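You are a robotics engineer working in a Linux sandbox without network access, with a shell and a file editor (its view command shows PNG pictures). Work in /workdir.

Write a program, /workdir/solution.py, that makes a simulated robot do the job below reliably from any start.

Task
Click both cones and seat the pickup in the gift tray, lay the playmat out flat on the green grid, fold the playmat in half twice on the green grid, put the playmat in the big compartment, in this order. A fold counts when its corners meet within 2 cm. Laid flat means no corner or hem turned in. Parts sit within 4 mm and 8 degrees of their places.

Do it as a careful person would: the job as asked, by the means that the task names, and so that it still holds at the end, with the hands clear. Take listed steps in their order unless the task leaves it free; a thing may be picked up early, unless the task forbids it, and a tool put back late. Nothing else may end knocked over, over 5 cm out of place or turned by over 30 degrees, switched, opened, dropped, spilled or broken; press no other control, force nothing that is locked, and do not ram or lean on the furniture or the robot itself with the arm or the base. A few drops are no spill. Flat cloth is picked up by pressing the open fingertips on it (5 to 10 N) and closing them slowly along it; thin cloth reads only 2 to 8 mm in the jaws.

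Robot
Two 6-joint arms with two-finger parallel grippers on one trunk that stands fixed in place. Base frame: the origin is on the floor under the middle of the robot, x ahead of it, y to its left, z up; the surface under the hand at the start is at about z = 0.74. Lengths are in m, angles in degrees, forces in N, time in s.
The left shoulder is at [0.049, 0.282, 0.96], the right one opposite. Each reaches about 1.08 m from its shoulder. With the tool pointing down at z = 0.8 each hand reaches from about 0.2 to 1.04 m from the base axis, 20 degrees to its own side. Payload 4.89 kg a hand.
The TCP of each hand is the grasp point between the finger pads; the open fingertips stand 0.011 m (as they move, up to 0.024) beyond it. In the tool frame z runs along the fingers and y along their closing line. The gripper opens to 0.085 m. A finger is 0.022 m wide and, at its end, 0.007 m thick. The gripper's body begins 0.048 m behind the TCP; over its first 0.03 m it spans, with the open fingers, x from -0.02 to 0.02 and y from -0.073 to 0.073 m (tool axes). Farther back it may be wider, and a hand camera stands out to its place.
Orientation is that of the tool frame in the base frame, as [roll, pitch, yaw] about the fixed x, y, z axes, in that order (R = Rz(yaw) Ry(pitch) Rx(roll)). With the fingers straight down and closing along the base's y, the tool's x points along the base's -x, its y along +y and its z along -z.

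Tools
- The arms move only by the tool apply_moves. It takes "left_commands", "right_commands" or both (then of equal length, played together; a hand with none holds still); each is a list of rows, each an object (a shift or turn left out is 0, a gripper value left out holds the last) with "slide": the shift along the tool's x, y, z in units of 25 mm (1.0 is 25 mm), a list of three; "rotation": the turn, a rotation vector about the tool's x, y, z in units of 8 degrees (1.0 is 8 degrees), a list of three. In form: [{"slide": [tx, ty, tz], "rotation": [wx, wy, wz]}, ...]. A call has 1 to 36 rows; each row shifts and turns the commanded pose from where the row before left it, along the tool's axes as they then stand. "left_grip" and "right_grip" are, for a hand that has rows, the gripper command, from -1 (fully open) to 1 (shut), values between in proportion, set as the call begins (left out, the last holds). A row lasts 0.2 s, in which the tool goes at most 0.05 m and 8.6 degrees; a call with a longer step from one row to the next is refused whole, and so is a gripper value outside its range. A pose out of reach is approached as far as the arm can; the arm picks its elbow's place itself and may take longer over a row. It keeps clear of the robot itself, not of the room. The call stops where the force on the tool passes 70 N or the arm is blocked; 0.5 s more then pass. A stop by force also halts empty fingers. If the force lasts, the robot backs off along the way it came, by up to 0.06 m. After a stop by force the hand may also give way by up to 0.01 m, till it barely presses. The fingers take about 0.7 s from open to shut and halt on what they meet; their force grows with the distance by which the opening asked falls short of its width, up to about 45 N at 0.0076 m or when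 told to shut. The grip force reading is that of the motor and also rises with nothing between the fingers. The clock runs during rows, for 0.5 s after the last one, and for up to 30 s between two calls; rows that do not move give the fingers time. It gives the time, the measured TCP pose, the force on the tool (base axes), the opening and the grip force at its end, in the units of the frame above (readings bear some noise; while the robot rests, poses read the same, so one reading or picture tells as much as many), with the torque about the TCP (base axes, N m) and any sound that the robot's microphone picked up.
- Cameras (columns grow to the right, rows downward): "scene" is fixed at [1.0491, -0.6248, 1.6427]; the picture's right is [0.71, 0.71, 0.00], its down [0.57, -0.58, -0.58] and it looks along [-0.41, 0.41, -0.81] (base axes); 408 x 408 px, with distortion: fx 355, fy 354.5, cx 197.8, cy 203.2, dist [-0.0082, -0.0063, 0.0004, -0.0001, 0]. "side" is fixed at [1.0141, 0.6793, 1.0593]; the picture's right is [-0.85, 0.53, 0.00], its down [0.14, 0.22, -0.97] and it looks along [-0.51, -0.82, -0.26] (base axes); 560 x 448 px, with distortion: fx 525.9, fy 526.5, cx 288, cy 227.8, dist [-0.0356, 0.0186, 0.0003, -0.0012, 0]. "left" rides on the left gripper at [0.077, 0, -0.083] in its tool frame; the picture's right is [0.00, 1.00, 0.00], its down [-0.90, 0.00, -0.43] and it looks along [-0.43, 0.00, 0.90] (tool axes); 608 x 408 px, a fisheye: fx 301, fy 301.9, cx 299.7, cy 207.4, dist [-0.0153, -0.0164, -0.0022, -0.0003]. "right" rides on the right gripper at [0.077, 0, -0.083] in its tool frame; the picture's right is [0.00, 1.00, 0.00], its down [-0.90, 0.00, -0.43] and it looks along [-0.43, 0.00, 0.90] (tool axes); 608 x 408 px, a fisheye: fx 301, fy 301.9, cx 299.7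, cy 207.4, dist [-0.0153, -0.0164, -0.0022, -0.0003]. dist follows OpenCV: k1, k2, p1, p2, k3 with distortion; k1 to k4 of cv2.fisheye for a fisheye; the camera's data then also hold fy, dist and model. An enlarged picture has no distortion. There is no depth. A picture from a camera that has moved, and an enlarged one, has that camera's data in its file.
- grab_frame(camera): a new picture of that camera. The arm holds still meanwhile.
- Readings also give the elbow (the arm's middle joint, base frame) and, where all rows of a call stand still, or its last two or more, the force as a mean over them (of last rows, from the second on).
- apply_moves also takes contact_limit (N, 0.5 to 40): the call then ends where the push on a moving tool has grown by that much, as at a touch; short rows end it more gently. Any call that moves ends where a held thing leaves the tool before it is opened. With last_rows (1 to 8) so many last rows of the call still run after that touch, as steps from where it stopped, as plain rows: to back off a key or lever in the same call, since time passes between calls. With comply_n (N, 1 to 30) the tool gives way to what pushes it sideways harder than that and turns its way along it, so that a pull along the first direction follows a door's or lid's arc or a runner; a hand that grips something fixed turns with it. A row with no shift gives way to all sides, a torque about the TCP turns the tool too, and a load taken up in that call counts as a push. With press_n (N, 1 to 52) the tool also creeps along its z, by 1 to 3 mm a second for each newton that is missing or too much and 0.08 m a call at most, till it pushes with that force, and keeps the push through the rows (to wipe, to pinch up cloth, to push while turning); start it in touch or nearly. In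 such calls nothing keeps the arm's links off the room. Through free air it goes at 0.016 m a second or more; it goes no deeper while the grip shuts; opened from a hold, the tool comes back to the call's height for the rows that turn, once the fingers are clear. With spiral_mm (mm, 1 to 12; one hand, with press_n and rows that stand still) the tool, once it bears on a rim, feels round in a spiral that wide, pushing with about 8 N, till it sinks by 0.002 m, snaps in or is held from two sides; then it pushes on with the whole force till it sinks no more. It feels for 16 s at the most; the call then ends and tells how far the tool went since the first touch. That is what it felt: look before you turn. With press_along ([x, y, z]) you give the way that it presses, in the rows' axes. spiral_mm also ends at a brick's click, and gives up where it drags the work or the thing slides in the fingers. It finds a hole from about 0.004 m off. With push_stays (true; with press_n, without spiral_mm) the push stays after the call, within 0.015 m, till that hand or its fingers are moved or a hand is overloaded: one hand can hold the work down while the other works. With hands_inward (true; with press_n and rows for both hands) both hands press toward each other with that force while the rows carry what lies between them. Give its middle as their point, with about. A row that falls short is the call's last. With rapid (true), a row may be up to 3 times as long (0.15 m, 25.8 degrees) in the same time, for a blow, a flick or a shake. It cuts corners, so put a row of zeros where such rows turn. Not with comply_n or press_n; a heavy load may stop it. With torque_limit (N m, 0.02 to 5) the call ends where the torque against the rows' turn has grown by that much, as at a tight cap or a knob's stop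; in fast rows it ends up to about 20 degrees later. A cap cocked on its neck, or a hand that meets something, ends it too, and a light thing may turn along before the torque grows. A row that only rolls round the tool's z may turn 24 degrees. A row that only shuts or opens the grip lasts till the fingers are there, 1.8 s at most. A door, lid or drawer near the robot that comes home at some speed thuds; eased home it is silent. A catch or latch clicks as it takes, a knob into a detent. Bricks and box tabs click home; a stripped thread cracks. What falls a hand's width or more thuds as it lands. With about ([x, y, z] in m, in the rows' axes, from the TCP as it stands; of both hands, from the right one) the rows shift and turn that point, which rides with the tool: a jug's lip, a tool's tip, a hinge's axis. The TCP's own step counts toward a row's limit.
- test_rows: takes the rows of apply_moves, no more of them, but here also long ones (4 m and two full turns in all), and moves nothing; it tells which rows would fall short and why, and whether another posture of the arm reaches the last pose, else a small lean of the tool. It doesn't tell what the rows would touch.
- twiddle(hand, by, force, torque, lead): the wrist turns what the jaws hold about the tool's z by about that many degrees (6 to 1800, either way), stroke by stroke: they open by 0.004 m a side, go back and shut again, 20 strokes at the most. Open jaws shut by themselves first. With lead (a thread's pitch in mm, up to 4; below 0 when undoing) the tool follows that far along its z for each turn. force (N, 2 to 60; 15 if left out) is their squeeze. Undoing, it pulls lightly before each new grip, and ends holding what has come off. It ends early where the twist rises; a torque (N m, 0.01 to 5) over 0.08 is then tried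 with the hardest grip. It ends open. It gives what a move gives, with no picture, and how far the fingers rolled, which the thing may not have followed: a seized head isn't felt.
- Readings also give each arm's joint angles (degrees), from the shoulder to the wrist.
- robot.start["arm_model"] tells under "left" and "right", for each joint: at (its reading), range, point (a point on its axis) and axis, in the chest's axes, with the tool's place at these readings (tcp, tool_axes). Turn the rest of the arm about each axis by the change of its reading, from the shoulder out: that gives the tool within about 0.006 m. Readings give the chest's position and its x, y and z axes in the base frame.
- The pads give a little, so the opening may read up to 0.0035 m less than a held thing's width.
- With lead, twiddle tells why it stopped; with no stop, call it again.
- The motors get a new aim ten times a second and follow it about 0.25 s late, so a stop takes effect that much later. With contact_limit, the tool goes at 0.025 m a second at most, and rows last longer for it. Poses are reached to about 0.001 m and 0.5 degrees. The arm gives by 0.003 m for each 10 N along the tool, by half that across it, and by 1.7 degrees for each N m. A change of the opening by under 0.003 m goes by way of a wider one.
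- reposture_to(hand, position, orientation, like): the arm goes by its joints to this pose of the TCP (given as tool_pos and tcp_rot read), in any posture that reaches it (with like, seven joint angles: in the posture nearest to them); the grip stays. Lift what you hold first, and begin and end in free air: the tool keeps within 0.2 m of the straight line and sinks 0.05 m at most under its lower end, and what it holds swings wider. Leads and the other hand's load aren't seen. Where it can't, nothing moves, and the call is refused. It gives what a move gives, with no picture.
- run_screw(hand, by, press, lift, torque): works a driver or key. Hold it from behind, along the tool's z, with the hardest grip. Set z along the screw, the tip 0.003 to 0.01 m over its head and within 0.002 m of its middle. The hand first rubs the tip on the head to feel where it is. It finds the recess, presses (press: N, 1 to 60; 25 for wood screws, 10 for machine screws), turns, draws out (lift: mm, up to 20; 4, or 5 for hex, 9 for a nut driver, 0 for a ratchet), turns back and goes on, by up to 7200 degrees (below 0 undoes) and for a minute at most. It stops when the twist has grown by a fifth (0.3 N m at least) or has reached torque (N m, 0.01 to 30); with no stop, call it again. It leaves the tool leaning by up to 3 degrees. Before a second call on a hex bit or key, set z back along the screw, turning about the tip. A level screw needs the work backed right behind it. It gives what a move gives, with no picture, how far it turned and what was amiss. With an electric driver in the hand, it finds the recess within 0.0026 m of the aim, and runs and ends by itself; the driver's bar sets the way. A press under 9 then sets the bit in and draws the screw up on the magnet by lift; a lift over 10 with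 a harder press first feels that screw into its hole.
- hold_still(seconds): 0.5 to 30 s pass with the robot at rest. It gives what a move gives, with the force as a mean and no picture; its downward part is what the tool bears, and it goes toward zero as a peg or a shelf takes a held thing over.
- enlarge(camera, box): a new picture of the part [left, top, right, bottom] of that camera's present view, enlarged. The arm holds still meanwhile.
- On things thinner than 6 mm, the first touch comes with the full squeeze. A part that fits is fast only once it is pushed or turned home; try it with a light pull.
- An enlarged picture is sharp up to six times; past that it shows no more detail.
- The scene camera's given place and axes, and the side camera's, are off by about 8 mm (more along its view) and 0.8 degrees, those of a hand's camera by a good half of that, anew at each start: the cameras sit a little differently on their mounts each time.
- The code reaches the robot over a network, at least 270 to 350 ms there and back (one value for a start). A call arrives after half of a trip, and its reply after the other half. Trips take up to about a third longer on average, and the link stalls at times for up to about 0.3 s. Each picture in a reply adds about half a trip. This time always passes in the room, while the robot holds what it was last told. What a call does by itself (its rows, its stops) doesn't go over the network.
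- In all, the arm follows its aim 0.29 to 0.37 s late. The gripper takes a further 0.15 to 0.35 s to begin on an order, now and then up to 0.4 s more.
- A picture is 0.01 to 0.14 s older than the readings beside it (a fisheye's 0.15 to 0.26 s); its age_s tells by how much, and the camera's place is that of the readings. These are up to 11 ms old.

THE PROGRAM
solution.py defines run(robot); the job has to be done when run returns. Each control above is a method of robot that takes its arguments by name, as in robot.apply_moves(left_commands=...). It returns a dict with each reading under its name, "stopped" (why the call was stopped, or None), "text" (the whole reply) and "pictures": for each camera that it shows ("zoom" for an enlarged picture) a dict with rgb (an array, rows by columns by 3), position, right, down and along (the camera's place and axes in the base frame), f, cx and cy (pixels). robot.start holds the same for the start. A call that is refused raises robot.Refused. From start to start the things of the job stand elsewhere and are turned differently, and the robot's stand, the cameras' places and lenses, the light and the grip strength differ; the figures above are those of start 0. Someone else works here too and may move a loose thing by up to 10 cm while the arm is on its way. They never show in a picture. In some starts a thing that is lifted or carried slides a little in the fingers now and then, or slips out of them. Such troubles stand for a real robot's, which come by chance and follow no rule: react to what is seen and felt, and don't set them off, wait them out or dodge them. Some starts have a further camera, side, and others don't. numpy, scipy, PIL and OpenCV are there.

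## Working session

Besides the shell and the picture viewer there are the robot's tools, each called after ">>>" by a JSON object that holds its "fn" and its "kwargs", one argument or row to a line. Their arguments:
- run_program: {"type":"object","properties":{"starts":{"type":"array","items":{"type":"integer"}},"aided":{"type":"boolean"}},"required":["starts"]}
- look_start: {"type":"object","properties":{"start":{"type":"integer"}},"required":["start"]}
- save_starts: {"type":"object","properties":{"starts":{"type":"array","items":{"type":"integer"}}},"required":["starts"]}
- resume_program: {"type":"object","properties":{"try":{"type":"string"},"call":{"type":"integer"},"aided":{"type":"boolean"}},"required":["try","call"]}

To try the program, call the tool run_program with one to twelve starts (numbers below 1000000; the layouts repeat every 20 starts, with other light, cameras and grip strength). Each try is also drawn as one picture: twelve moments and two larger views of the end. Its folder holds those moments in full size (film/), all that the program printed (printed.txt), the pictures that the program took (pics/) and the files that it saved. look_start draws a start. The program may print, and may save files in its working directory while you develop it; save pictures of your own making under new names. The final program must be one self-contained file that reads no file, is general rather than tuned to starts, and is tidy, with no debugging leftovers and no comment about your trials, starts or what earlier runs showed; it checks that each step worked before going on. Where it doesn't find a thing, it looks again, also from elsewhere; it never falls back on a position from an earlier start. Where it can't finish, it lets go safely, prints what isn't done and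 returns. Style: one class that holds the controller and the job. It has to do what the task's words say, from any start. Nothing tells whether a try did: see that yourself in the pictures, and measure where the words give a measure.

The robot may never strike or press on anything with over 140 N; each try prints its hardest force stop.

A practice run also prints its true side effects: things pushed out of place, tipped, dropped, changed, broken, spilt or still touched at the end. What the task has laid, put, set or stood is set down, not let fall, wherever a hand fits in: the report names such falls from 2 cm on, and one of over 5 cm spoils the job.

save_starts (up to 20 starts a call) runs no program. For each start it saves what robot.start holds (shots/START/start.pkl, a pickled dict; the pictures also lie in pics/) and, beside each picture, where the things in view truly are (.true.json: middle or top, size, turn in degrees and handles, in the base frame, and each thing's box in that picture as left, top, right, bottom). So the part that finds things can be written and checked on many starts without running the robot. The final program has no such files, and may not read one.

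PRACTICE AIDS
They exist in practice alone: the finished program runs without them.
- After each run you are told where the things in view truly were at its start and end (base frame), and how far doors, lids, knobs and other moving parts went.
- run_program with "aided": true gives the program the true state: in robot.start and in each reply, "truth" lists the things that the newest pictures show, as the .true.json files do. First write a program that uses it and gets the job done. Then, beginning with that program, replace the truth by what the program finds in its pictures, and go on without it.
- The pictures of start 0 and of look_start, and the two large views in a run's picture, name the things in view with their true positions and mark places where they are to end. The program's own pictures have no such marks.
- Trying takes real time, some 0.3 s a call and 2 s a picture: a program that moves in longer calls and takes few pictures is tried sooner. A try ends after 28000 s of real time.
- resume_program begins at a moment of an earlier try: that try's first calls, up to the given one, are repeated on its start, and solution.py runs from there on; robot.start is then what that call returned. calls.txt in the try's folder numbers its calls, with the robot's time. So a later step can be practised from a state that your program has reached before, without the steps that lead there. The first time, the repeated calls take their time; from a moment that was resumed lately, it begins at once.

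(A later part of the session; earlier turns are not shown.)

```bash
cd /workdir; cat src/f_mat.py
```

```text
    # ---------------------------------------------------- handling the playmat
    #
    # Two hands share a hem: the direction way points outward from it, and grips gives for each hand its side
    # (1 is to the left of that direction) and its yaw from that direction.

    def pinch(self, goals, layers=1, force=7, opening=PINCH):
        """Presses the open fingertips on the cloth at these poses (hand -> pose) and shuts them; tells whether all hold it."""
        def over(gap):
            rise = layers * LAYER + gap + tip_length(opening) - SHUT_TIP
            return {hand: p + [0, 0, rise + 0.011 * math.sin(math.radians(norm(p[4:]))), 0, 0, 0] for hand, p in goals.items()}

        routes = {hand: self.route(hand, p, TABLE + 0.1) for hand, p in over(0.03).items()}
        if not self.move(routes, grips=dict.fromkeys(goals, opening), speed=0.18, settle=2) or not self.follow([over(0.001)], speed=0.06):
            self.log('pinch blocked', self.reading['stopped'])
            return False
        self.rest(goals, 2, press_n=force)
        self.rest(goals, grip=0.004 + 0.003 * layers, press_n=force)
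        self.rest(goals, grip=0)
        self.move({hand: [self.raised(hand, 0.01)] for hand in goals}, speed=0.05)
        for hand in goals: self.say('pinched', hand)
        return self.holds(goals)

    def holds(self, hands):
        return all(0.0012 < self.width(hand) < 0.025 for hand in hands)

    def release(self, hands, opening=PINCH):
        self.rest(hands, grip=opening)
        self.move({hand: [self.raised(hand, 0.07)] for hand in hands}, speed=0.15)

    def carry(self, steps, speed, **options):
        """Takes cloth through these poses; tells whether it got there, still held."""
        return self.follow(steps, speed=speed, **options) and self.holds(steps[0])

    def abreast(self, grips, middle, way, half, splay=0):
        """Poses with the fingertips on the table, on a line across a direction; with a splay the fingers point inward."""
        splay = splay if isinstance(splay, dict) else {1: splay, -1: splay}
        return {hand: leaning(pose(middle + side * half * heading(way + 90), TABLE + SHUT_TIP, way + yaw), way - 90 * side, splay[side])
                for hand, (side, yaw) in grips.items()}

    def lifted(self, poses, height, ways=None, shift=0, lean=0):
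        """Such poses raised, shifted each in its direction with the fingers pointing back by lean, and eased into reach."""
        ways = ways or dict.fromkeys(poses, 0)
        return {hand: self.eased(hand, leaning(p + np.r_[shift * heading(ways[hand]), height, 0, 0, 0], ways[hand] + 180, lean))
                for hand, p in poses.items()}

    def swinging(self, grips, middles, ways, half, height, splay=0):
        """Poses that take hanging cloth from one place and direction to another."""
        count = 2 + int(abs(ways[1] - ways[0]) / 20)
        return [self.lifted(self.abreast(grips, middle, way, half, splay), height)
                for middle, way in zip(np.linspace(*middles, count), np.linspace(*ways, count))]

    def laying(self, ends, way, length, drag, floor=0):
        """Poses along which cloth that hangs by this length lands foot first and is drawn out flat toward the poses ends."""
        return [self.lifted(ends, floor + share * length, dict.fromkeys(ends, way), -run * (length + drag))
                for share, run in ((1.1, 1), (0.97, 0.92), (0.7, 0.55), (0.4, 0.23))]

    def landing(self, ends, flaps, floor, lean):
        """The last poses of a lay: the pinched folds are tipped toward their flaps, so that these come to lie outward."""
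        return [self.lifted(ends, floor + 0.022, flaps, -0.006, 0.75 * lean), self.lifted(ends, floor + 0.006 + lean / 7000, flaps, 0, lean)]

    def lay_off(self, ends, flaps, floor, lean):
        """Lets go of the landed folds and presses them flat."""
        self.rest(ends, grip=0.014 + floor)
        self.follow([self.lifted(ends, floor + 0.04, flaps, 0.0007 * lean, lean), self.lifted(ends, floor + 0.05, flaps)], speed=0.1)
        self.peek('free')
        self.press([self.lifted(ends, floor + 0.028, flaps, 0.002), self.lifted(ends, floor + 0.004, flaps, 0.014)])

    def press(self, steps):
        """Brings the nearly shut fingertips down along these poses, presses the cloth flat and lifts them off."""
        self.follow(steps, speed=0.07, grips=dict.fromkeys(steps[0], 0.006))
        self.rest(steps[0], 2, press_n=5)
        self.move({hand: [self.raised(hand, 0.06)] for hand in steps[0]}, speed=0.12)

    def plan_strokes(self, strokes):
        """Poses in which the shut fingertips begin and end two strokes, each (from, to); None if the hands can't make them."""
        strokes = sorted(strokes, key=lambda stroke: -stroke[0][1])
        for splay, order in itertools.product((0, 10, 20, 30), (strokes, strokes[::-1])):
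            if order[0][0][1] < order[1][0][1] - 0.06:
                continue
            choices = []
            for hand, stroke, other in zip(HANDS, order, order[::-1]):
                inward, easiest = bearing(other[0] - stroke[0]), self.easiest_yaw(hand, stroke[0])
                yaw = easiest + wrap(inward + 90 - easiest, 180)
                choices.append([[self.eased(hand, leaning(pose(xy, TABLE + SHUT_TIP, yaw + turn), inward, splay)) for xy in stroke]
                                for turn in (0, math.copysign(180, easiest - yaw))])
            for left, right in itertools.product(*choices):
                steps = [{'left': a, 'right': b} for a, b in zip(left, right)]
                if self.margin(steps) > 0.008:
                    return steps
        return None

    def rub(self, strokes, force, layers=1):
        """Presses the shut fingertips of both hands on the cloth and draws them along; a stroke of no length holds it down."""
        steps = self.plan_strokes(strokes)
        self.log('rub', np.round(strokes, 3).tolist(), steps and {hand: p[3:].round() for hand, p in steps[0].items()})
        if steps is None:
            return False
        over = [{hand: p + [0, 0, layers * LAYER + gap + 0.011 * math.sin(math.radians(norm(p[4:]))), 0, 0, 0] for hand, p in steps[0].items()}
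                for gap in (0.03, 0.002)]
        routes = {hand: self.route(hand, p, TABLE + 0.1) for hand, p in over[0].items()}
        down = self.move(routes, grips=dict.fromkeys(HANDS, 0.003), settle=2) and self.follow(over[1:], speed=0.07)
        if down:
            self.rest(HANDS, 2, press_n=force)
            self.move({hand: [self.aim[hand] + steps[1][hand] - steps[0][hand]] for hand in HANDS}, speed=0.04, press_n=force, settle=1)
            for hand in HANDS: self.say('rubbed', hand)
        self.move({hand: [self.raised(hand, 0.06)] for hand in HANDS}, speed=0.12)
        return down

    def grip_choices(self, stops, half):
        """The ways for two hands to share a hem, their jaws closing across it, that the wrists can take through stops."""
        for side, left, right in itertools.product((1, -1), *[range(-450, 451, 180)] * 2):
            grips = {'left': (side, left), 'right': (-side, right)}
            if all(self.can_turn(hand, pose(middle + s * half * heading(way + 90), 0, way + turn))
                   for middle, way in stops for hand, (s, turn) in grips.items()):
                yield grips

    def give_up(self, way):
        """After a hold has failed: lays down what still hangs from a hand, drawn out over the grid."""
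        self.log('GIVE UP', self.reading['stopped'], [self.width(hand) for hand in HANDS])
        holding = [hand for hand in HANDS if self.holds([hand])]
        height = max([self.aim[hand][2] - TABLE - SHUT_TIP for hand in holding], default=0)
        if height > 0.03:
            for hand in set(HANDS) - set(holding):
                self.go(hand, *self.route(hand, self.parking(hand)), grip=PINCH)
            middle = np.mean([self.aim[hand][:2] for hand in holding], 0)
            shift = self.grid[:2] + (-0.02, -0.03) + min(height / 2, 0.15) * heading(way) - middle
            ends = {hand: pose(self.aim[hand][:2] + shift, TABLE + SHUT_TIP, self.aim[hand][3]) for hand in holding}
            self.follow(self.laying(ends, way, height / 1.1, 0) + [self.lifted(ends, 0.012)], speed=0.15)
        self.release(HANDS)
        return False

    # ------------------------------------------------ laying the playmat flat

    def spot_heap(self, pics):
        """Middle and turn of the heaped mat, and whether all of it was in view; None if it doesn't show."""
        step = 0.003
        points = lattice(np.array([0.75, 0, 0]), (0.9, 1.6), step)
        spots = at_height(points, TABLE + 0.022)
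        sightings = []
        for pic in pics:
            green = colour(pic, 'lime') & (pic['hsv'][..., 1] > 0.25) & ~pic['hidden']
            for patch in patches(cleaned(sample(pic, green, spots) > 0.5, 1), 16, 400)[:1]:
                middle, _, yaw = cv2.minAreaRect(points[patch].astype(np.float32))
                whole = not (sample(pic, ~pic['hidden'], spots) < 1)[grown(patch, 2)].any()
                sightings.append((patch.sum(), np.array([*middle, wrap(yaw, 90)]), whole))
        return max(sightings, key=lambda sighting: sighting[0])[1:] if sightings else None

    def find_heap(self, hand):
        """Looks for the heaped mat and then at it from straight above; gives its middle and turn."""
        seen = self.search(self.spot_heap)
        for height in (0.24, 0.3, 0.34):
            require(seen, 'the playmat was not found')
            self.travel({hand: self.within_reach(hand, pose(seen[0][:2] - [0.02, 0], TABLE + height))}, settle=1, grips={hand: OPEN})
            self.log('heap', seen)
            seen = self.spot_heap([self.look(hand)]) or self.search(self.spot_heap)
            if seen and seen[1]:
                break
        require(seen, 'the playmat was not found')
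        self.log('heap', seen)
        return seen[0]

    def fetch_mat(self):
        """Takes the heaped mat by a fold on the side that faces the grid, and draws it onto the grid."""
        hand = 'left'
        heap = self.find_heap(hand) - [0, 0, 3]
        at, yaw = heap[:2] + turned((0, -0.066 + 0.005 * V['across']), heap[2]), heap[2] + 90 * (not V['across'])
        self.travel({hand: self.eased(hand, pose(at, TABLE + 0.09, yaw))}, TABLE + 0.09, grips={hand: 0.034 if V['across'] else 0.05}, settle=1)
        self.go(hand, self.eased(hand, pose(at, TABLE + 0.045, yaw)), speed=0.1)
        self.rest([hand], grip=0.001)
        self.say('heap', hand)
        if self.holds([hand]):
            self.tow(hand, heap[2] - 90)
        else:
            self.release([hand])

    def tow(self, hand, way):
        """Draws the mat that one hand holds over the grid toward the robot, so that its far end trails out open."""
        x, y = self.grid[:2]
        y -= 0.04
        at, yaw = self.aim[hand][:2], self.aim[hand][3]
        turn = wrap(180 - way)
        h = V['tow']
        stops = [(at, 0.06, 0), (at + 0.08 * heading(way), h, 0), ((x + 0.14, y + 0.07), h, 0.3), ((x + 0.04, y + 0.01), h, 0.65),
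                 ((x - 0.07, y), 0.85 * h, 0.95), ((x - 0.16, y), 0.5 * h, 1), ((x - 0.175, y), 0.02, 1)]
        self.go(hand, *[self.eased(hand, pose(xy, TABLE + SHUT_TIP + height, yaw + share * turn)) for xy, height, share in stops], speed=0.15)
        self.say('towed', hand)
        self.release([hand], 0.06)

    def bed(self, way):
        """Where the middle of the open mat is to lie when its length runs in this direction."""
        return self.grid[:2] + ((-0.005, -0.035) if abs(wrap(way, 180)) < 45 else (-0.035, -0.04))

    def unrolling(self, grips, way, half, length):
        """Poses that lay the hanging mat out in this direction, with the held hem landing flat ahead of the fingers."""
        last = self.bed(way + 90 * (length < MAT.mean())) + (length / 2 - V['depth'] - V['pull']) * heading(way)
        ends, ahead = self.abreast(grips, last, way, half, 14 * (half < 0.085)), dict.fromkeys(HANDS, way)
        hang = length - V['depth'] - 0.01
        steps = self.laying(ends, way, hang, 0.03)
        if abs(wrap(way)) < 10 and V['scrape']:
            edge = self.grid[0] - GRID[0] / 2 - 0.01 - last[0]
            steps[:3] = [self.lifted(ends, height, ahead, edge + run) for height, run in
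                         ((hang + 0.04, -0.065), (hang - 0.13, -0.065), (hang - 0.12, 0.03), (hang - 0.1, 0.13), (hang - 0.14, 0.23))]
        return steps + [self.lifted(ends, height, ahead, 0, lean) for height, lean in ((0.032, -25), (0.008, -25), (0.004, 0))]

    def plan_spread(self, chart):
        """The best way to take the mat near two corners of one hem and lay it out; None if there is none."""
        choices = []
        for flaw, pair in self.mat_hems(chart):
            way = bearing(pair[1]['tip'] - pair[-1]['tip']) - 90
            outs, points = {}, {}
            for side, corner in pair.items():
                outs[side] = way + np.clip(wrap(corner['ways'][side > 0] + 90 * side - way), -35, 35)
                slant = np.clip(side * wrap(corner['ways'][side < 0] - outs[side] - 180), -10, 25)
                inset = V['inset'] + V['depth'] * math.tan(math.radians(slant))
                points[side] = corner['tip'] - V['depth'] * heading(outs[side]) - side * inset * heading(outs[side] + 90)
            choices += [(flaw + abs(turn) / 400 + 0.8 * (abs(wrap(way + turn)) > 45), pair, points, outs, way, way + turn)
                        for turn in wrap(np.array([0, 90, -90, 180]) - way) if abs(turn) < 125]
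        for flaw, pair, points, outs, way, final in sorted(choices, key=lambda choice: choice[0])[:16]:
            middle, half = (points[1] + points[-1]) / 2, min(norm(points[1] - points[-1]) / 2, 0.11)
            start, splay = self.bed(final) - (MAT[0] / 2 + 0.03) * heading(final), 12 * (half < 0.1)
            plans = []
            for grips in self.grip_choices([(middle, way), (start, final), (start + MAT[0] * heading(final), final)], 0.12):
                goals = {hand: leaning(pose(points[side], TABLE + SHUT_TIP, outs[side] + yaw), outs[side] - 90 * side, splay)
                         for hand, (side, yaw) in grips.items()}
                if min(self.margin([{hand: p}]) for hand, p in goals.items()) < 0:
                    continue
                leant = leaning(goals['left'], bearing(goals['right'][:2] - goals['left'][:2]), 30) + [0, 0, 0.014, 0, 0, 0]
                together = self.clearance(goals) > 0.005
                lift = [self.lifted(self.abreast(grips, middle - back * heading(way), way, max(half, 0.06), splay), height) for back, height in ((0.01, 0.08), (0.06, 0.24))]
                lift += self.swinging(grips, (middle - 0.1 * heading(way), start), (way, final), max(half, 0.06), HANG, splay)[1:]
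                margin = self.margin(lift + self.unrolling(grips, final, 0.12, MAT[0]) + ([] if together else [{'left': leant, 'right': goals['right']}]))
                if margin > 0:
< truncated lines 234-353 >
...- length / 2, length / 2 - 0.04)])
        edge = ndimage.gaussian_filter1d(edge, 8)
        line = middle + turned(np.stack([runs, side * (edge - 0.032)], 1), way)
        inside = np.flatnonzero(read(chart, 'cloth', line))
        arc = np.append(0, np.cumsum(norm(np.diff(line, axis=0))))
        point = line[np.abs(arc - (arc[inside[0]] + arc[inside[-1]]) / 2).argmin()]
        return point + side * (0.032 - inset) * heading(way + 90)

    def bow(self, chart, way):
        """How far the middle of the hem that faces this direction stands out beyond its corners."""
        tips = self.tips(chart, way)
        line = (tips[1] + tips[-1]) / 2 + np.arange(-0.04, 0.04, 0.0005)[:, None] * heading(way)
        return read(chart, 'cloth', line).sum() * 0.0005 - 0.04

    def plan_fold(self, chart, shifts):
        """The best way to take the open mat at both ends of its middle line and lay it down doubled, crease to the left."""
        x, y = self.grid[:2]
        hang, along = (MAT[0] - PINCH) / 2, self.box_of(chart)[0][2]
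        crease = np.array([x - 0.04, np.clip(-0.06, y - 0.03, y) + MAT[0] / 4 - 0.02])
        start = crease - (hang + V['drag']) * heading(90)
        for way in sorted((along, along + 180), key=lambda way: -self.bow(chart, way)):
            ends = {side: self.halfway(chart, way, side, 0.02) + shifts.get((side, round(way / 90) % 4), 0) * heading(way) for side in (1, -1)}
            way += wrap(bearing(ends[1] - ends[-1]) - 90 - way)
            final = way + wrap(90 - way)
            if abs(final - way) > 135:
                continue
            middle, half = (ends[1] + ends[-1]) / 2, norm(ends[1] - ends[-1]) / 2
            plans = []
            for grips in self.grip_choices([(middle, way), (start, final), (crease, final)], half):
                goals, last = self.abreast(grips, middle, way, half), self.abreast(grips, crease, final, half + 0.001)
                lift = [self.lifted(goals, 0.6 * hang)] + self.swinging(grips, (middle, start), (way, final), half + 0.001, hang + 0.03)
                lay = self.laying(last, final, hang, V['drag']) + self.landing(last, dict.fromkeys(HANDS, final), LAYER, V['lean'])
                margin = self.margin([goals] + lift + lay)
                if margin > 0:
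                    plans.append(((-round(min(margin, 0.01), 3), sum(abs(p[3]) for p in goals.values())),
                                  {'goals': goals, 'lift': lift, 'lay': lay, 'ends': last, 'way': way, 'grips': grips}))
            if plans:
                self.log('fold plan', round(way), min(plans, key=lambda plan: plan[0])[0])
                return min(plans, key=lambda plan: plan[0])[1]
        return None

    def lopsidedness(self, plan):
        """For each side at which a hand holds up the mat's middle: how much farther the cloth reaches ahead than behind."""
        errors = {}
        for hand, (side, _) in plan['grips'].items():
            pic = self.look(hand)
            runs, insets = np.meshgrid(np.arange(0.05, 0.22, MAP_STEP), np.arange(0, 0.02, 0.002))
            lime = colour(pic, 'lime') & ~pic['hidden']
            errors[side] = 0
            for sense in (1, -1):
                spots = self.fingertips(hand)[:2] + turned(np.stack([sense * runs, -side * insets], -1), plan['way'])
                errors[side] += sense * runs[cleaned(sample(pic, lime, at_height(spots, TABLE + LAYER)) > 0.5, 1)].max(initial=0)
        self.log('lopsided', errors, [self.width(hand) for hand in HANDS])
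        return errors

    def lay_back(self, plan):
        """Lets the pinched middle of the mat down again."""
        self.follow([self.lifted(plan['goals'], 0.004)], speed=0.08)
        self.rest(HANDS, 2, press_n=4)
        self.rest(HANDS, grip=0.05, press_n=4)
        self.move({hand: [self.raised(hand, 0.06)] for hand in HANDS}, speed=0.12)
        self.peek('back')

    def fold_once(self, chart):
        """Lifts the open mat by its middle, so that its halves hang together, and lays it down; tells whether that went through."""
        shifts = {}
        for attempt in range(3):
            plan = self.plan_fold(chart, shifts)
            require(plan, 'the playmat lies out of reach for folding')
            if self.pinch(plan['goals'], 1, 8, V['open1']) and self.carry([self.lifted(plan['goals'], 0.04)], 0.08, settle=3):
                self.peek('tent')
                errors = {side: error for side, error in self.lopsidedness(plan).items() if abs(error) > 0.018}
                if not errors:
                    break
                shifts.update({(side, round(plan['way'] / 90) % 4): math.copysign(0.005, error) for side, error in errors.items()})
            self.lay_back(plan)
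            chart = self.lay_flat()
        else:
            return False
        if not (self.carry(plan['lift'], 0.15, settle=3) and self.peek('hang') and self.carry(plan['lay'], 0.1) and self.peek('laid')):
            return self.give_up(90)
        self.lay_off(plan['ends'], dict.fromkeys(HANDS, 90), LAYER, V['lean'])
        return True

    # -------------------------------------- taking all layers at the table's edge

    def table_edge(self):
        return self.grid[0] - GRID[0] / 2 - GRID_MARGIN

    def draw_to_edge(self, chart, layers, overhang):
        """Slides the folded mat toward the robot till its near end juts out over the table's edge; gives its near and far corners."""
        near, far = self.ends_of(chart)
        lengths = {side: far[side][0] - near[side][0] for side in near}
        aside = np.clip(-0.15 - near[-1][1], 0, 0.02)
        for attempt in range(3):
            misses = {side: self.table_edge() - overhang - near[side][0] for side in near}
            self.log('misses', misses)
            if max(map(abs, misses.values())) < 0.0035:
                break
            spots = {side: near[side] + (0.048, -0.022 * side) for side in near}
            self.rub([(spot, spot + (misses[side] + math.copysign(0.0015, misses[side]), aside * (attempt == 0))) for side, spot in spots.items()], 4, layers)
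            chart = self.scan(layers)
            require(chart, 'the playmat was lost from view')
            self.note('slid', chart)
            near, far = self.ends_of(chart)
            near = {side: np.array([far[side][0] - lengths[side], tip[1]]) for side, tip in near.items()}
        return near, far

    def clamp(self, ys, stances):
        """Lifts the end that juts over the table's edge on the rear fingers, at ys (hand -> y), and shuts the jaws on it.

        stances lists, best first, each hand's lean and splay. Gives the stance taken, or None if the cloth isn't held.
        """
        def at(stance, x, z, opening=0.08):
            return {hand: slanted(np.array([self.table_edge() + x, ys[hand], TABLE + z]), 0, SIDE[hand], *stance[hand], opening) for hand in ys}

        for stance in stances:
            low = min(0.032, 0.08 * math.sin(math.radians(min(lean for lean, _ in stance.values()))) - 0.008 - 0.004 * (len(ys) == 1))
            steps = [at(stance, x, z) for x, z in ((-0.04, 0.1), (-0.036, 0.04), (-0.036, -low), (-0.008, -low), (-0.006, -0.01), (-0.003, 0.004))]
            if self.reachable(steps + [at(stance, -0.003, 0.004, 0)]):
                break
        else:
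            require(False, "the table's edge is out of reach")
        self.log('stance', stance, ys)
        self.travel(steps[0], TABLE + 0.1, grips=dict.fromkeys(ys, 0.08))
        if self.follow(steps[1:4], speed=0.1, settle=2) and self.follow(steps[4:], speed=0.05, settle=2):
            for opening in (0.055, 0.03, 0.014, 0):
                self.follow([at(stance, -0.003, 0.004, opening)], speed=0.04, grips=dict.fromkeys(ys, opening), settle=3)
            for hand in ys: self.say('clamped', hand)
            self.jaw_shots('clamped', ys)
            if self.holds(ys):
                return stance
        self.release(ys, 0.03)
        return None

    def fold_again(self, chart):
        """Clamps the near end of the doubled mat and carries it over onto the far end; tells whether that went through."""
        near, far = self.draw_to_edge(chart, 2, V['over2'])
        insets = {'left': 0.042, 'right': 0.018}
        ys = {hand: near[SIDE[hand]][1] - SIDE[hand] * insets[hand] for hand in HANDS}
        stance = self.clamp(ys, [{'left': (lean + 8, 16 - splay), 'right': (lean, splay)} for lean in (34, 30, 26) for splay in (8, 0, -6)])
        if stance is None:
            return False
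        starts = {hand: np.array([self.table_edge() - 0.003, ys[hand]]) for hand in HANDS}
        flaps = {hand: self.table_edge() - near[SIDE[hand]][0] + V['flap'][hand] for hand in HANDS}

        def arc(*stops):
            turn = bearing(far[1] - far[-1]) - 90
            right = far[-1] + turned((-flaps['right'], insets['right'] + V['inward']), turn)
            ends = {'right': right, 'left': right + turned((flaps['right'] - flaps['left'], ys['left'] - ys['right']), turn)}
            return [{hand: self.eased(hand, slanted(at_height(starts[hand] + run * (ends[hand] - starts[hand]), TABLE + height),
                                                    turn * min(run, 1), SIDE[hand], lean, stance[hand][1])) for hand in HANDS}
                    for run, height, lean in stops]

        k = V['arc']
        for stops in (((0.2, 0.052, 20), (0.42, 0.106 * k, 8), (0.55, 0.125 * k, 0), (0.68, 0.117 * k, -10), (0.84, 0.085 * k, -20)), ((0.94, 0.042, -28),)):
            if not self.carry(arc(*stops), 0.1, settle=2):
                return self.give_up(0)
            chart = self.chart([self.look(hand) for hand in HANDS], TABLE + LAYER)
            self.note('mid', chart)
            seen = self.tips(chart, 0) if chart else far
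            self.log('far', {side: ((seen[side] - far[side]) * 1000).round().tolist() for side in far}, far[-1].round(4))
            far = {side: seen[side] if norm(seen[side] - far[side]) < 0.025 else far[side] for side in far}
        if not self.carry(arc((1, 0.012, -35)), 0.07, settle=2):
            return self.give_up(0)
        self.log('down', {hand: self.fingertips(hand).round(4).tolist() for hand in HANDS}, [self.measured(hand)[5].round() for hand in HANDS], flaps)
        self.peek('down', 'left')
        self.rest(HANDS, grip=0.014)
        self.follow(arc((1.11, 0.05, -35), (1.11, 0.09, -10)), speed=0.08)
        self.peek('free', 'left')
        return True

    def plan_stow(self, at):
        """Poses that take the folded mat, clamped by its crease at this place, to the big compartment, lay it in and leave it."""
        hand, hang = 'right', MAT[1] / 2 - 0.018

        def held(xy, height, way, lean=0):
            return {hand: self.eased(hand, slanted(at_height(xy, TABLE + height), way, -1, lean))}

        lift = [held(at + (run, 0), height, 0, lean) for run, height, lean in ((0.015, 0.04, 22), (0.05, 0.1, 10), (0.1, hang + 0.02, 0), (0.11, hang + 0.085, 0))]
        plans = []
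        for final in self.tray[2] + np.array([0, 90, 180]):
            for way in wrap(final, 180) + np.array([0, -180, 180]):
                sense = -1 if abs(wrap(way - final)) < 90 else 1
                end = self.compartment()[:2] + (hang - MAT[1] / 4 + V['ahead']) * heading(final)
                start, floor = end - (hang + V['drag3']) * heading(final), TRAY_FLOOR + 0.012
                swing = [held(xy, hang + 0.085, turn) for xy, turn in zip(np.linspace(at + (0.11, 0), start, 7), np.linspace(0, way, 7))][1:]
                lay = [held(end - run * (hang + V['drag3']) * heading(final), floor + rise * hang, way, sense * lean) for run, rise, lean in
                       ((1, 1.05, 0), (0.92, 0.93, 3), (0.55, 0.68, 15), (0.23, 0.38, 28), (0.05, 0.12, 35), (0, 0, 35))]
                leave = [held(end + 0.035 * heading(final), floor + height, way, sense * lean) for height, lean in ((0.045, 35), (0.09, 10))]
                if self.margin(lift + swing + lay + leave) > 0:
                    lean = sense * attitude(lay[-1][hand]).apply([0, 0, 1])[:2] @ heading(way)
                    plans.append((abs(way) / 900 - lean, len(plans), lift + swing, lay, leave, (final, way, sense)))
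        return [plan[2:] for plan in sorted(plans)]

    def stow(self, chart):
        """Clamps the folded mat by its last crease and lays it in the big compartment; tells whether that went through."""
        hand = 'right'
        near, _ = self.draw_to_edge(chart, 4, V['over3'])
        at = np.array([self.table_edge() - 0.003, (near[1][1] + near[-1][1]) / 2 + V['offset']])
        self.go('left', *self.route('left', self.parking('left')))
        plan = next((plan for plan in self.plan_stow(at) if self.reachable(plan[0] + plan[1] + plan[2])), None)
        require(plan, 'the big compartment is out of reach')
        bring, lay, leave, info = plan
        self.log('stow plan', info)
        if not self.clamp({hand: at[1]}, [{hand: (lean, splay)} for lean in (42, 36, 30) for splay in (0, -10)]):
            return False
        if not (self.carry(bring[:4], 0.12, settle=2) and self.peek('carried') and self.carry(bring[4:], 0.14, settle=3) and self.peek('over')
                and self.carry(lay, 0.09, settle=1) and self.peek('laid', hand)):
            return self.give_up(180)
        self.rest([hand], grip=0.022)
        self.follow(leave, speed=0.08)
        return True

    # ------------------------------------------------------------ the gift tray

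    def slide_tray(self, by):
        """Clamps a wall of the big compartment and slides the gift tray over the table."""
        hand = 'right'
        for attempt in range(3):
            walls = [((0, (TRAY[1] - TRAY_WALL) / 2), 0), *[((side * (TRAY[0] - TRAY_WALL) / 2, COMPARTMENT_Y), 90) for side in (1, -1)]]
            local, turn = min(walls, key=lambda wall: abs(wrap(self.tray[2] + wall[1], 180)) + 100 * self.in_tray(wall[0])[1])
            goal = pose(self.in_tray(local), TABLE + 0.018 + SHUT_TIP, wrap(self.tray[2] + turn, 180))
            self.hover(hand, goal, goal[3], TABLE + 0.085, 0.03)
            self.go(hand, goal, contact_limit=4, settle=1)
            if not self.reading['stopped']:
                self.rest([hand], grip=0)
                self.say('wall', hand)
                if self.holds([hand]):
                    before = self.measured(hand)
                    self.go(hand, before + np.r_[by, 0, 0, 0, 0], speed=0.1, settle=2)
                    self.say('slid', hand)
                    self.tray[:2] += self.measured(hand)[:2] - before[:2]
                    self.let_go(hand, 0.025)
                    return
            self.let_go(hand, 0.03)
            self.renew_tray(hand)
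        require(False, 'the gift tray could not be slid')

    def clear_grid(self):
        """Slides the gift tray off the grid if it stands in the playmat's way."""
        overlap = rectangle(self.tray, TRAY)[:, 1].max() - (self.grid[1] - GRID[1] / 2)
        if overlap > 0.015:
            self.slide_tray((0, -overlap - 0.015))
```

```bash
cd /workdir; sed -n 230,356p src/f_mat.py; cat src/e_matview.py
```

```text
                lift = [self.lifted(self.abreast(grips, middle - back * heading(way), way, max(half, 0.06), splay), height) for back, height in ((0.01, 0.08), (0.06, 0.24))]
                lift += self.swinging(grips, (middle - 0.1 * heading(way), start), (way, final), max(half, 0.06), HANG, splay)[1:]
                margin = self.margin(lift + self.unrolling(grips, final, 0.12, MAT[0]) + ([] if together else [{'left': leant, 'right': goals['right']}]))
                if margin > 0:
                    plans.append(((not together, -round(min(margin, 0.011), 3), sum(abs(p[3]) for p in goals.values())),
                                  {'pair': pair, 'goals': goals, 'leant': None if together else leant, 'grips': grips, 'lift': lift, 'start': start, 'way': final}))
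            if plans:
                self.log('spread plan', round(flaw, 2), round(way), round(final), min(plans, key=lambda plan: plan[0])[0], {side: p.round(3) for side, p in points.items()})
                return min(plans, key=lambda plan: plan[0])[1]
        return None

    def open_hem(self, pair):
        """Draws two corners apart, so that the pleats in the hem between them come out."""
        line = pair[1]['tip'] - pair[-1]['tip']
        along, short = line / norm(line), MAT[1] + 0.008 - norm(line)
        aside = np.clip((self.bed(0) - (pair[1]['tip'] + pair[-1]['tip']) / 2) @ along, -short / 2, short / 2)
        strokes = []
        for side, corner in pair.items():
            at = corner['tip'] + 0.024 * heading(corner['ways'][0] + wrap(corner['ways'][1] - corner['ways'][0]) / 2)
            strokes.append((at, at + (aside + side * short / 2) * along + 0.012 * turned(along, -90)))
        return self.rub(strokes, 4)

    def tauten(self, chart):
        """Draws the ends of a hem, or of a diagonal, apart if they lie too near each other; tells whether that was needed."""
        frame, _ = self.box_of(chart)
        ahead, behind = self.tips(chart, frame[2]), self.tips(chart, frame[2] + 180)
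        tips = np.array([behind[1], ahead[-1], ahead[1], behind[-1]])
        ideal = rectangle(np.zeros(3), MAT)
        short, first, second = max((norm(ideal[a] - ideal[b]) - norm(tips[a] - tips[b]) - 0.006 * (b - a == 2), a, b)
                                   for a, b in itertools.combinations(range(4), 2))
        self.log('tauten', round(short, 3), first, second)
        if short < 0.017:
            return False
        middle = tips.mean(0)
        ideal = middle + turned(ideal * 1.01, math.degrees(math.atan2(cross(ideal, tips - middle).sum(), (ideal * (tips - middle)).sum())))
        strokes = []
        for k, other in ((first, second), (second, first)):
            along, inward = (tips[k] - tips[other]) / norm(tips[k] - tips[other]), (middle - tips[k]) / norm(middle - tips[k])
            at = tips[k] + 0.028 * inward
            strokes.append((at, at + (max((ideal[k] - tips[k]) @ along, 0) + 0.003) * along))
        return self.rub(strokes, 3)

    def spread(self, plan):
        """Takes the mat near two corners, lets it hang, draws the hem taut and lays the mat out."""
        goals, grips, way = plan['goals'], plan['grips'], plan['way']
        if plan['leant'] is None:
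            held = self.pinch(goals)
        else:
            self.make_way('left', goals['left'])
            held = self.pinch({'left': goals['left']}) and self.go('left', plan['leant'], speed=0.08) and self.pinch({'right': goals['right']})
        if not held or not self.carry(plan['lift'], 0.18, settle=2):
            return self.give_up(way)
        self.follow([self.lifted(self.abreast(grips, plan['start'], way, 0.165), HANG)], contact_limit=2.5)
        half = norm(np.subtract(*[self.fingertips(hand) for hand in HANDS])) / 2 - 0.002
        for hand in HANDS: self.say('stretched %.3f' % half, hand)
        length = MAT[0] if half < MAT.mean() / 2 - V['inset'] else MAT[1]
        steps = self.unrolling(grips, way, half, length)
        if not self.holds(HANDS) or not self.carry(steps[:2], 0.15, settle=2) or not self.peek('down') or not self.carry(steps[2:-2], 0.15, settle=2) or not self.carry(steps[-2:], 0.06):
            return self.give_up(way)
        self.rest(HANDS, 2, press_n=5)
        for opening in (0.025, PINCH + 0.008):
            self.rest(HANDS, grip=opening, press_n=5)
        pull = {hand: np.r_[V['pull'] * heading(way) + 0.004 * side * heading(way + 90), 0, 0, 0, 0] for hand, (side, _) in grips.items()}
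        self.move({hand: [self.aim[hand] + pull[hand]] for hand in HANDS}, speed=0.06, press_n=4)
        self.move({hand: [self.raised(hand, 0.07)] for hand in HANDS}, speed=0.12)
        return True

    def fingertips(self, hand):
        now = self.measured(hand)
        return now[:3] + attitude(now).apply([0, 0, SHUT_TIP])

    def smooth(self, tip, out):
        """Brushes a corner that stands up outward and presses it down."""
        options = []
        for hand, yaw in itertools.product(HANDS, wrap(out + 90, 180) + np.array([0, -180, 180])):
            ends = {hand: pose(tip, TABLE + SHUT_TIP, yaw)}
            steps = [self.lifted(ends, height, {hand: out}, shift) for shift, height in ((-0.042, 0.04), (-0.042, 0.01), (-0.015, 0.0055), (0.004, 0.003))]
            options.append((self.margin(steps) < 0, norm(steps[-1][hand][4:]), norm(tip - self.base[hand][:2]) + abs(yaw) / 1000, len(options), hand, steps))
        *_, hand, steps = min(options)
        self.travel(steps[0], TABLE + 0.1, grips={hand: 0.006})
        self.press(steps[1:])

    def lay_flat(self):
        """Works on the mat till it lies open on the grid with no corner or hem turned in; gives its chart."""
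        done, spreads = [], 0
        while spreads <= V['rounds']:
            chart = self.scan()
            self.note('scan', chart, self.mat_corners(chart) if chart else ())
            self.mark('scan')
            if chart is None or (outside(self.grid, GRID, chart['points'][chart['cloth']]) < 0).mean() < 0.4:
                self.fetch_mat()
                spreads += 1
                continue
            blunt = self.blunt_corners(chart)
            if blunt is not None:
                if done.count('tauten') < 2 and self.tauten(chart):
                    done.append('tauten')
                elif blunt and done.count('smooth') < 1:
                    done.append('smooth')
                    for corner in blunt:
                        self.ear_shot(corner[0])
                        self.smooth(*corner)
                        self.ear_shot(corner[0])
                else:
                    return chart
                continue
            plan = self.plan_spread(chart)
            require(plan, 'the playmat lies out of reach')
            if norm(plan['pair'][1]['tip'] - plan['pair'][-1]['tip']) < MAT[1] - 0.025 and done.count('open') < 2 and self.open_hem(plan['pair']):
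                done.append('open')
                continue
            done, spreads = [], spreads + 1
            if spreads <= V['rounds']:
                self.spread(plan)
        require(False, 'the playmat could not be laid flat')

    # ------------------------------------------------------ folding the playmat

    def halfway(self, chart, way, side, inset):
        """The point that halves the open mat's length along a direction, at this inset from its edge on one side."""
        middle, length = chart['points'][chart['cloth']].mean(0), MAT[0]
        u, v = (turned(chart['rim'] - middle, -way) * [1, side]).T
        runs = np.arange(-length / 2 - 0.04, length / 2 + 0.04, MAP_STEP)
        edge = np.array([v[np.abs(u - run) < 0.002].max(initial=0) for run in np.clip(runs, 0.04 - length / 2, length / 2 - 0.04)])
        edge = ndimage.gaussian_filter1d(edge, 8)
        line = middle + turned(np.stack([runs, side * (edge - 0.032)], 1), way)
        inside = np.flatnonzero(read(chart, 'cloth', line))
    # ------------------------------------------------------ seeing the playmat

    def overview(self, pics, level):
        """A map of the grid and its surroundings, each spot from the nearest camera that sees it: points and masks."""
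        points = lattice(np.r_[self.grid[:2], 0], GRID + 0.24, MAP_STEP)
        spots = at_height(points, level)
        blind = np.array([sample(pic, ~pic['hidden'], spots) < 1 for pic in pics])
        best = np.argmin(10 * blind + [norm(spots - pic['position']) for pic in pics], 0)
        rgb = np.take_along_axis(np.array([sample(pic, pic['rgb'], spots) for pic in pics]), best[None, ..., None], 0)[0]
        chart = {'points': points, 'rgb': rgb, 'hsv': cv2.cvtColor(cv2.GaussianBlur(rgb, (0, 0), 0.7), cv2.COLOR_RGB2HSV),
                 'seen': ~blind.all(0), 'grid': outside(self.grid, GRID, points) < -0.003}
        chart['bare'] = colour(chart, 'teal') | (~chart['grid'] & (chart['hsv'][..., 1] < 0.12) & (chart['hsv'][..., 2] > 0.62))
        return chart

    def chart(self, pics, level):
        """Such a map with the cloth marked on it; None if it doesn't show."""
        chart = self.overview(pics, level)
        lime = cleaned(colour(chart, 'lime') & chart['seen'], 1)
        new = chart['seen'] & ~chart['bare'] & ~self.clutter
        road = cleaned(new & colour(chart, 'road') & (chart['hsv'][..., 1] < 0.35) & (chart['hsv'][..., 2] > 0.3), 2)
        cloth = lime | cleaned(chart['grid'] & new, 3) | (road & grown(lime, 55))
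        found = [patch for patch in patches(~cleaned(~cloth, 2), 1, 4000) if (patch & lime).sum() > 1500]
        if not found:
            return None
        cloth = ndimage.binary_fill_holes(found[0])
        border = ndimage.distance_transform_edt(~(shrunk(cloth, 3) & ~grown(lime, 3))) * MAP_STEP - 0.003
        return dict(chart, cloth=cloth, lime=lime & cloth, rim=rim_of(chart, cloth), border=border)

    def from_above(self):
        x, y = self.grid[:2]
        return self.sweep([(x - 0.06, y + 0.13, y - 0.13, TABLE + 0.33, 0)])

    def note_clutter(self):
        """Notes what stands on and round the empty grid, so that it is not taken for cloth later."""
        chart = self.overview(self.from_above(), TABLE + LAYER)
        self.clutter = grown(cleaned(chart['seen'] & ~chart['bare'], 6), 4)

    def scan(self, layers=1):
        """Looks at the mat on the grid with both hands."""
        return self.chart(self.from_above(), TABLE + layers * LAYER)

    def mat_corners(self, chart):
        """The points of the cloth's outline, in the order of the rim.

        Each has its tip, its index on the rim, the rim's directions on and back, and how unlike a true corner it looks.
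        """
        rim = chart['rim']
        hull = cv2.convexHull(rim.astype(np.float32))
        ahead, behind = np.roll(rim, -20, 0) - rim, np.roll(rim, 20, 0) - rim
        angles = np.degrees(np.arctan2(cross(ahead, behind), (ahead * behind).sum(1))) % 360
        corners = []
        for k in np.flatnonzero((angles == ndimage.minimum_filter1d(angles, 41, mode='wrap')) & (angles < 150)):
            hems = [rim[(k + sense * np.arange(12, 46)) % len(rim)] for sense in (1, -1)]
            ways = [bearing(hem[-10:].mean(0) - hem[:10].mean(0)) for hem in hems]
            span = (ways[1] - ways[0] + 30) % 360 - 30
            inside = rim[k] + np.array([[r * heading(ways[0] + share * span) for share in np.linspace(0.25, 0.75, 5)]
                                        for r in np.linspace(0.008, 0.04, 9)])
            if span < 155 and cv2.pointPolygonTest(hull, tuple(rim[k]), True) < 0.008:
                flaws = [2 * (1 - read(chart, 'lime', inside).mean()), (0.045 - read(chart, 'border', rim[k])) / 0.04,
                         (abs(span - 85) - 25) / 40, min((angles[k] - span - 18) / 40, 0.5)]
                corners.append({'tip': rim[k], 'index': k, 'ways': ways, 'flaw': np.maximum(flaws, 0).sum()})
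        return corners

    def mat_hems(self, chart):
        """Pairs of corners (side -> corner), each with how unlike a whole, straight hem they and the rim between them look."""
        rim, hems = chart['rim'], []
        for first, second in itertools.permutations(self.mat_corners(chart), 2):
            between = rim[(first['index'] + np.arange((second['index'] - first['index']) % len(rim))) % len(rim)]
            line = second['tip'] - first['tip']
            if 0.11 < norm(line) < MAT[0] + 0.03 and len(between) < 0.55 * len(rim):
                bulge = cross(between - first['tip'], line) / norm(line)
                flaws = [(bulge.max() - 0.015) / 0.03, (-bulge.min() - 0.04) / 0.04, (0.2 - norm(line)) / 0.15,
                         2 * (0.85 - (read(chart, 'border', between) > 0.008).mean()), 0.3 * (norm(line) > MAT.mean())]
                hems.append((first['flaw'] + second['flaw'] + np.maximum(flaws, 0).sum(), {-1: first, 1: second}))
        return hems

    def box_of(self, chart):
        """Middle and turn (x along the long side), and size, of the least rectangle round the cloth."""
        middle, size, yaw = cv2.minAreaRect(chart['points'][chart['cloth']].astype(np.float32))
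        return np.array([*middle, wrap(yaw + 90 * (size[0] < size[1]), 180)]), np.array(sorted(size, reverse=True))

    def tips(self, chart, way):
        """The rim's points that stand out farthest ahead to the left (1) and ahead to the right (-1) of a direction."""
        return {side: chart['rim'][(chart['rim'] @ heading(way + 42 * side)).argmax()] for side in (1, -1)}

    def ends_of(self, chart):
        """The corners of cloth that lies square to the robot: the near and the far ones, each by its side (1: left)."""
        return {-side: tip for side, tip in self.tips(chart, 180).items()}, self.tips(chart, 0)

    def blunt_corners(self, chart):
        """For a mat that lies open as a whole, its corners that are turned in, as (tip, outward direction); else None."""
        frame, size = self.box_of(chart)
        area = chart['cloth'].sum() * MAP_STEP ** 2 / MAT.prod()
        corners = [(tip, way + 45 * side) for way in frame[2] + np.array([0, 180]) for side, tip in self.tips(chart, way).items()]
        borders = [read(chart, 'border', tip) for tip, _ in corners]
        least = read(chart, 'border', chart['rim']).min()
        self.log('flatness', frame.round(3), size.round(3), round(area, 3), np.round(borders, 3), round(least, 3), round(outside(self.grid, GRID, chart['rim']).max(), 3))
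        if np.abs(size - MAT).max() > 0.045 or area < 0.85 or min(borders) < 0.03:
            return None
        return [corner for corner, border in zip(corners, borders) if border < V['border']]
```

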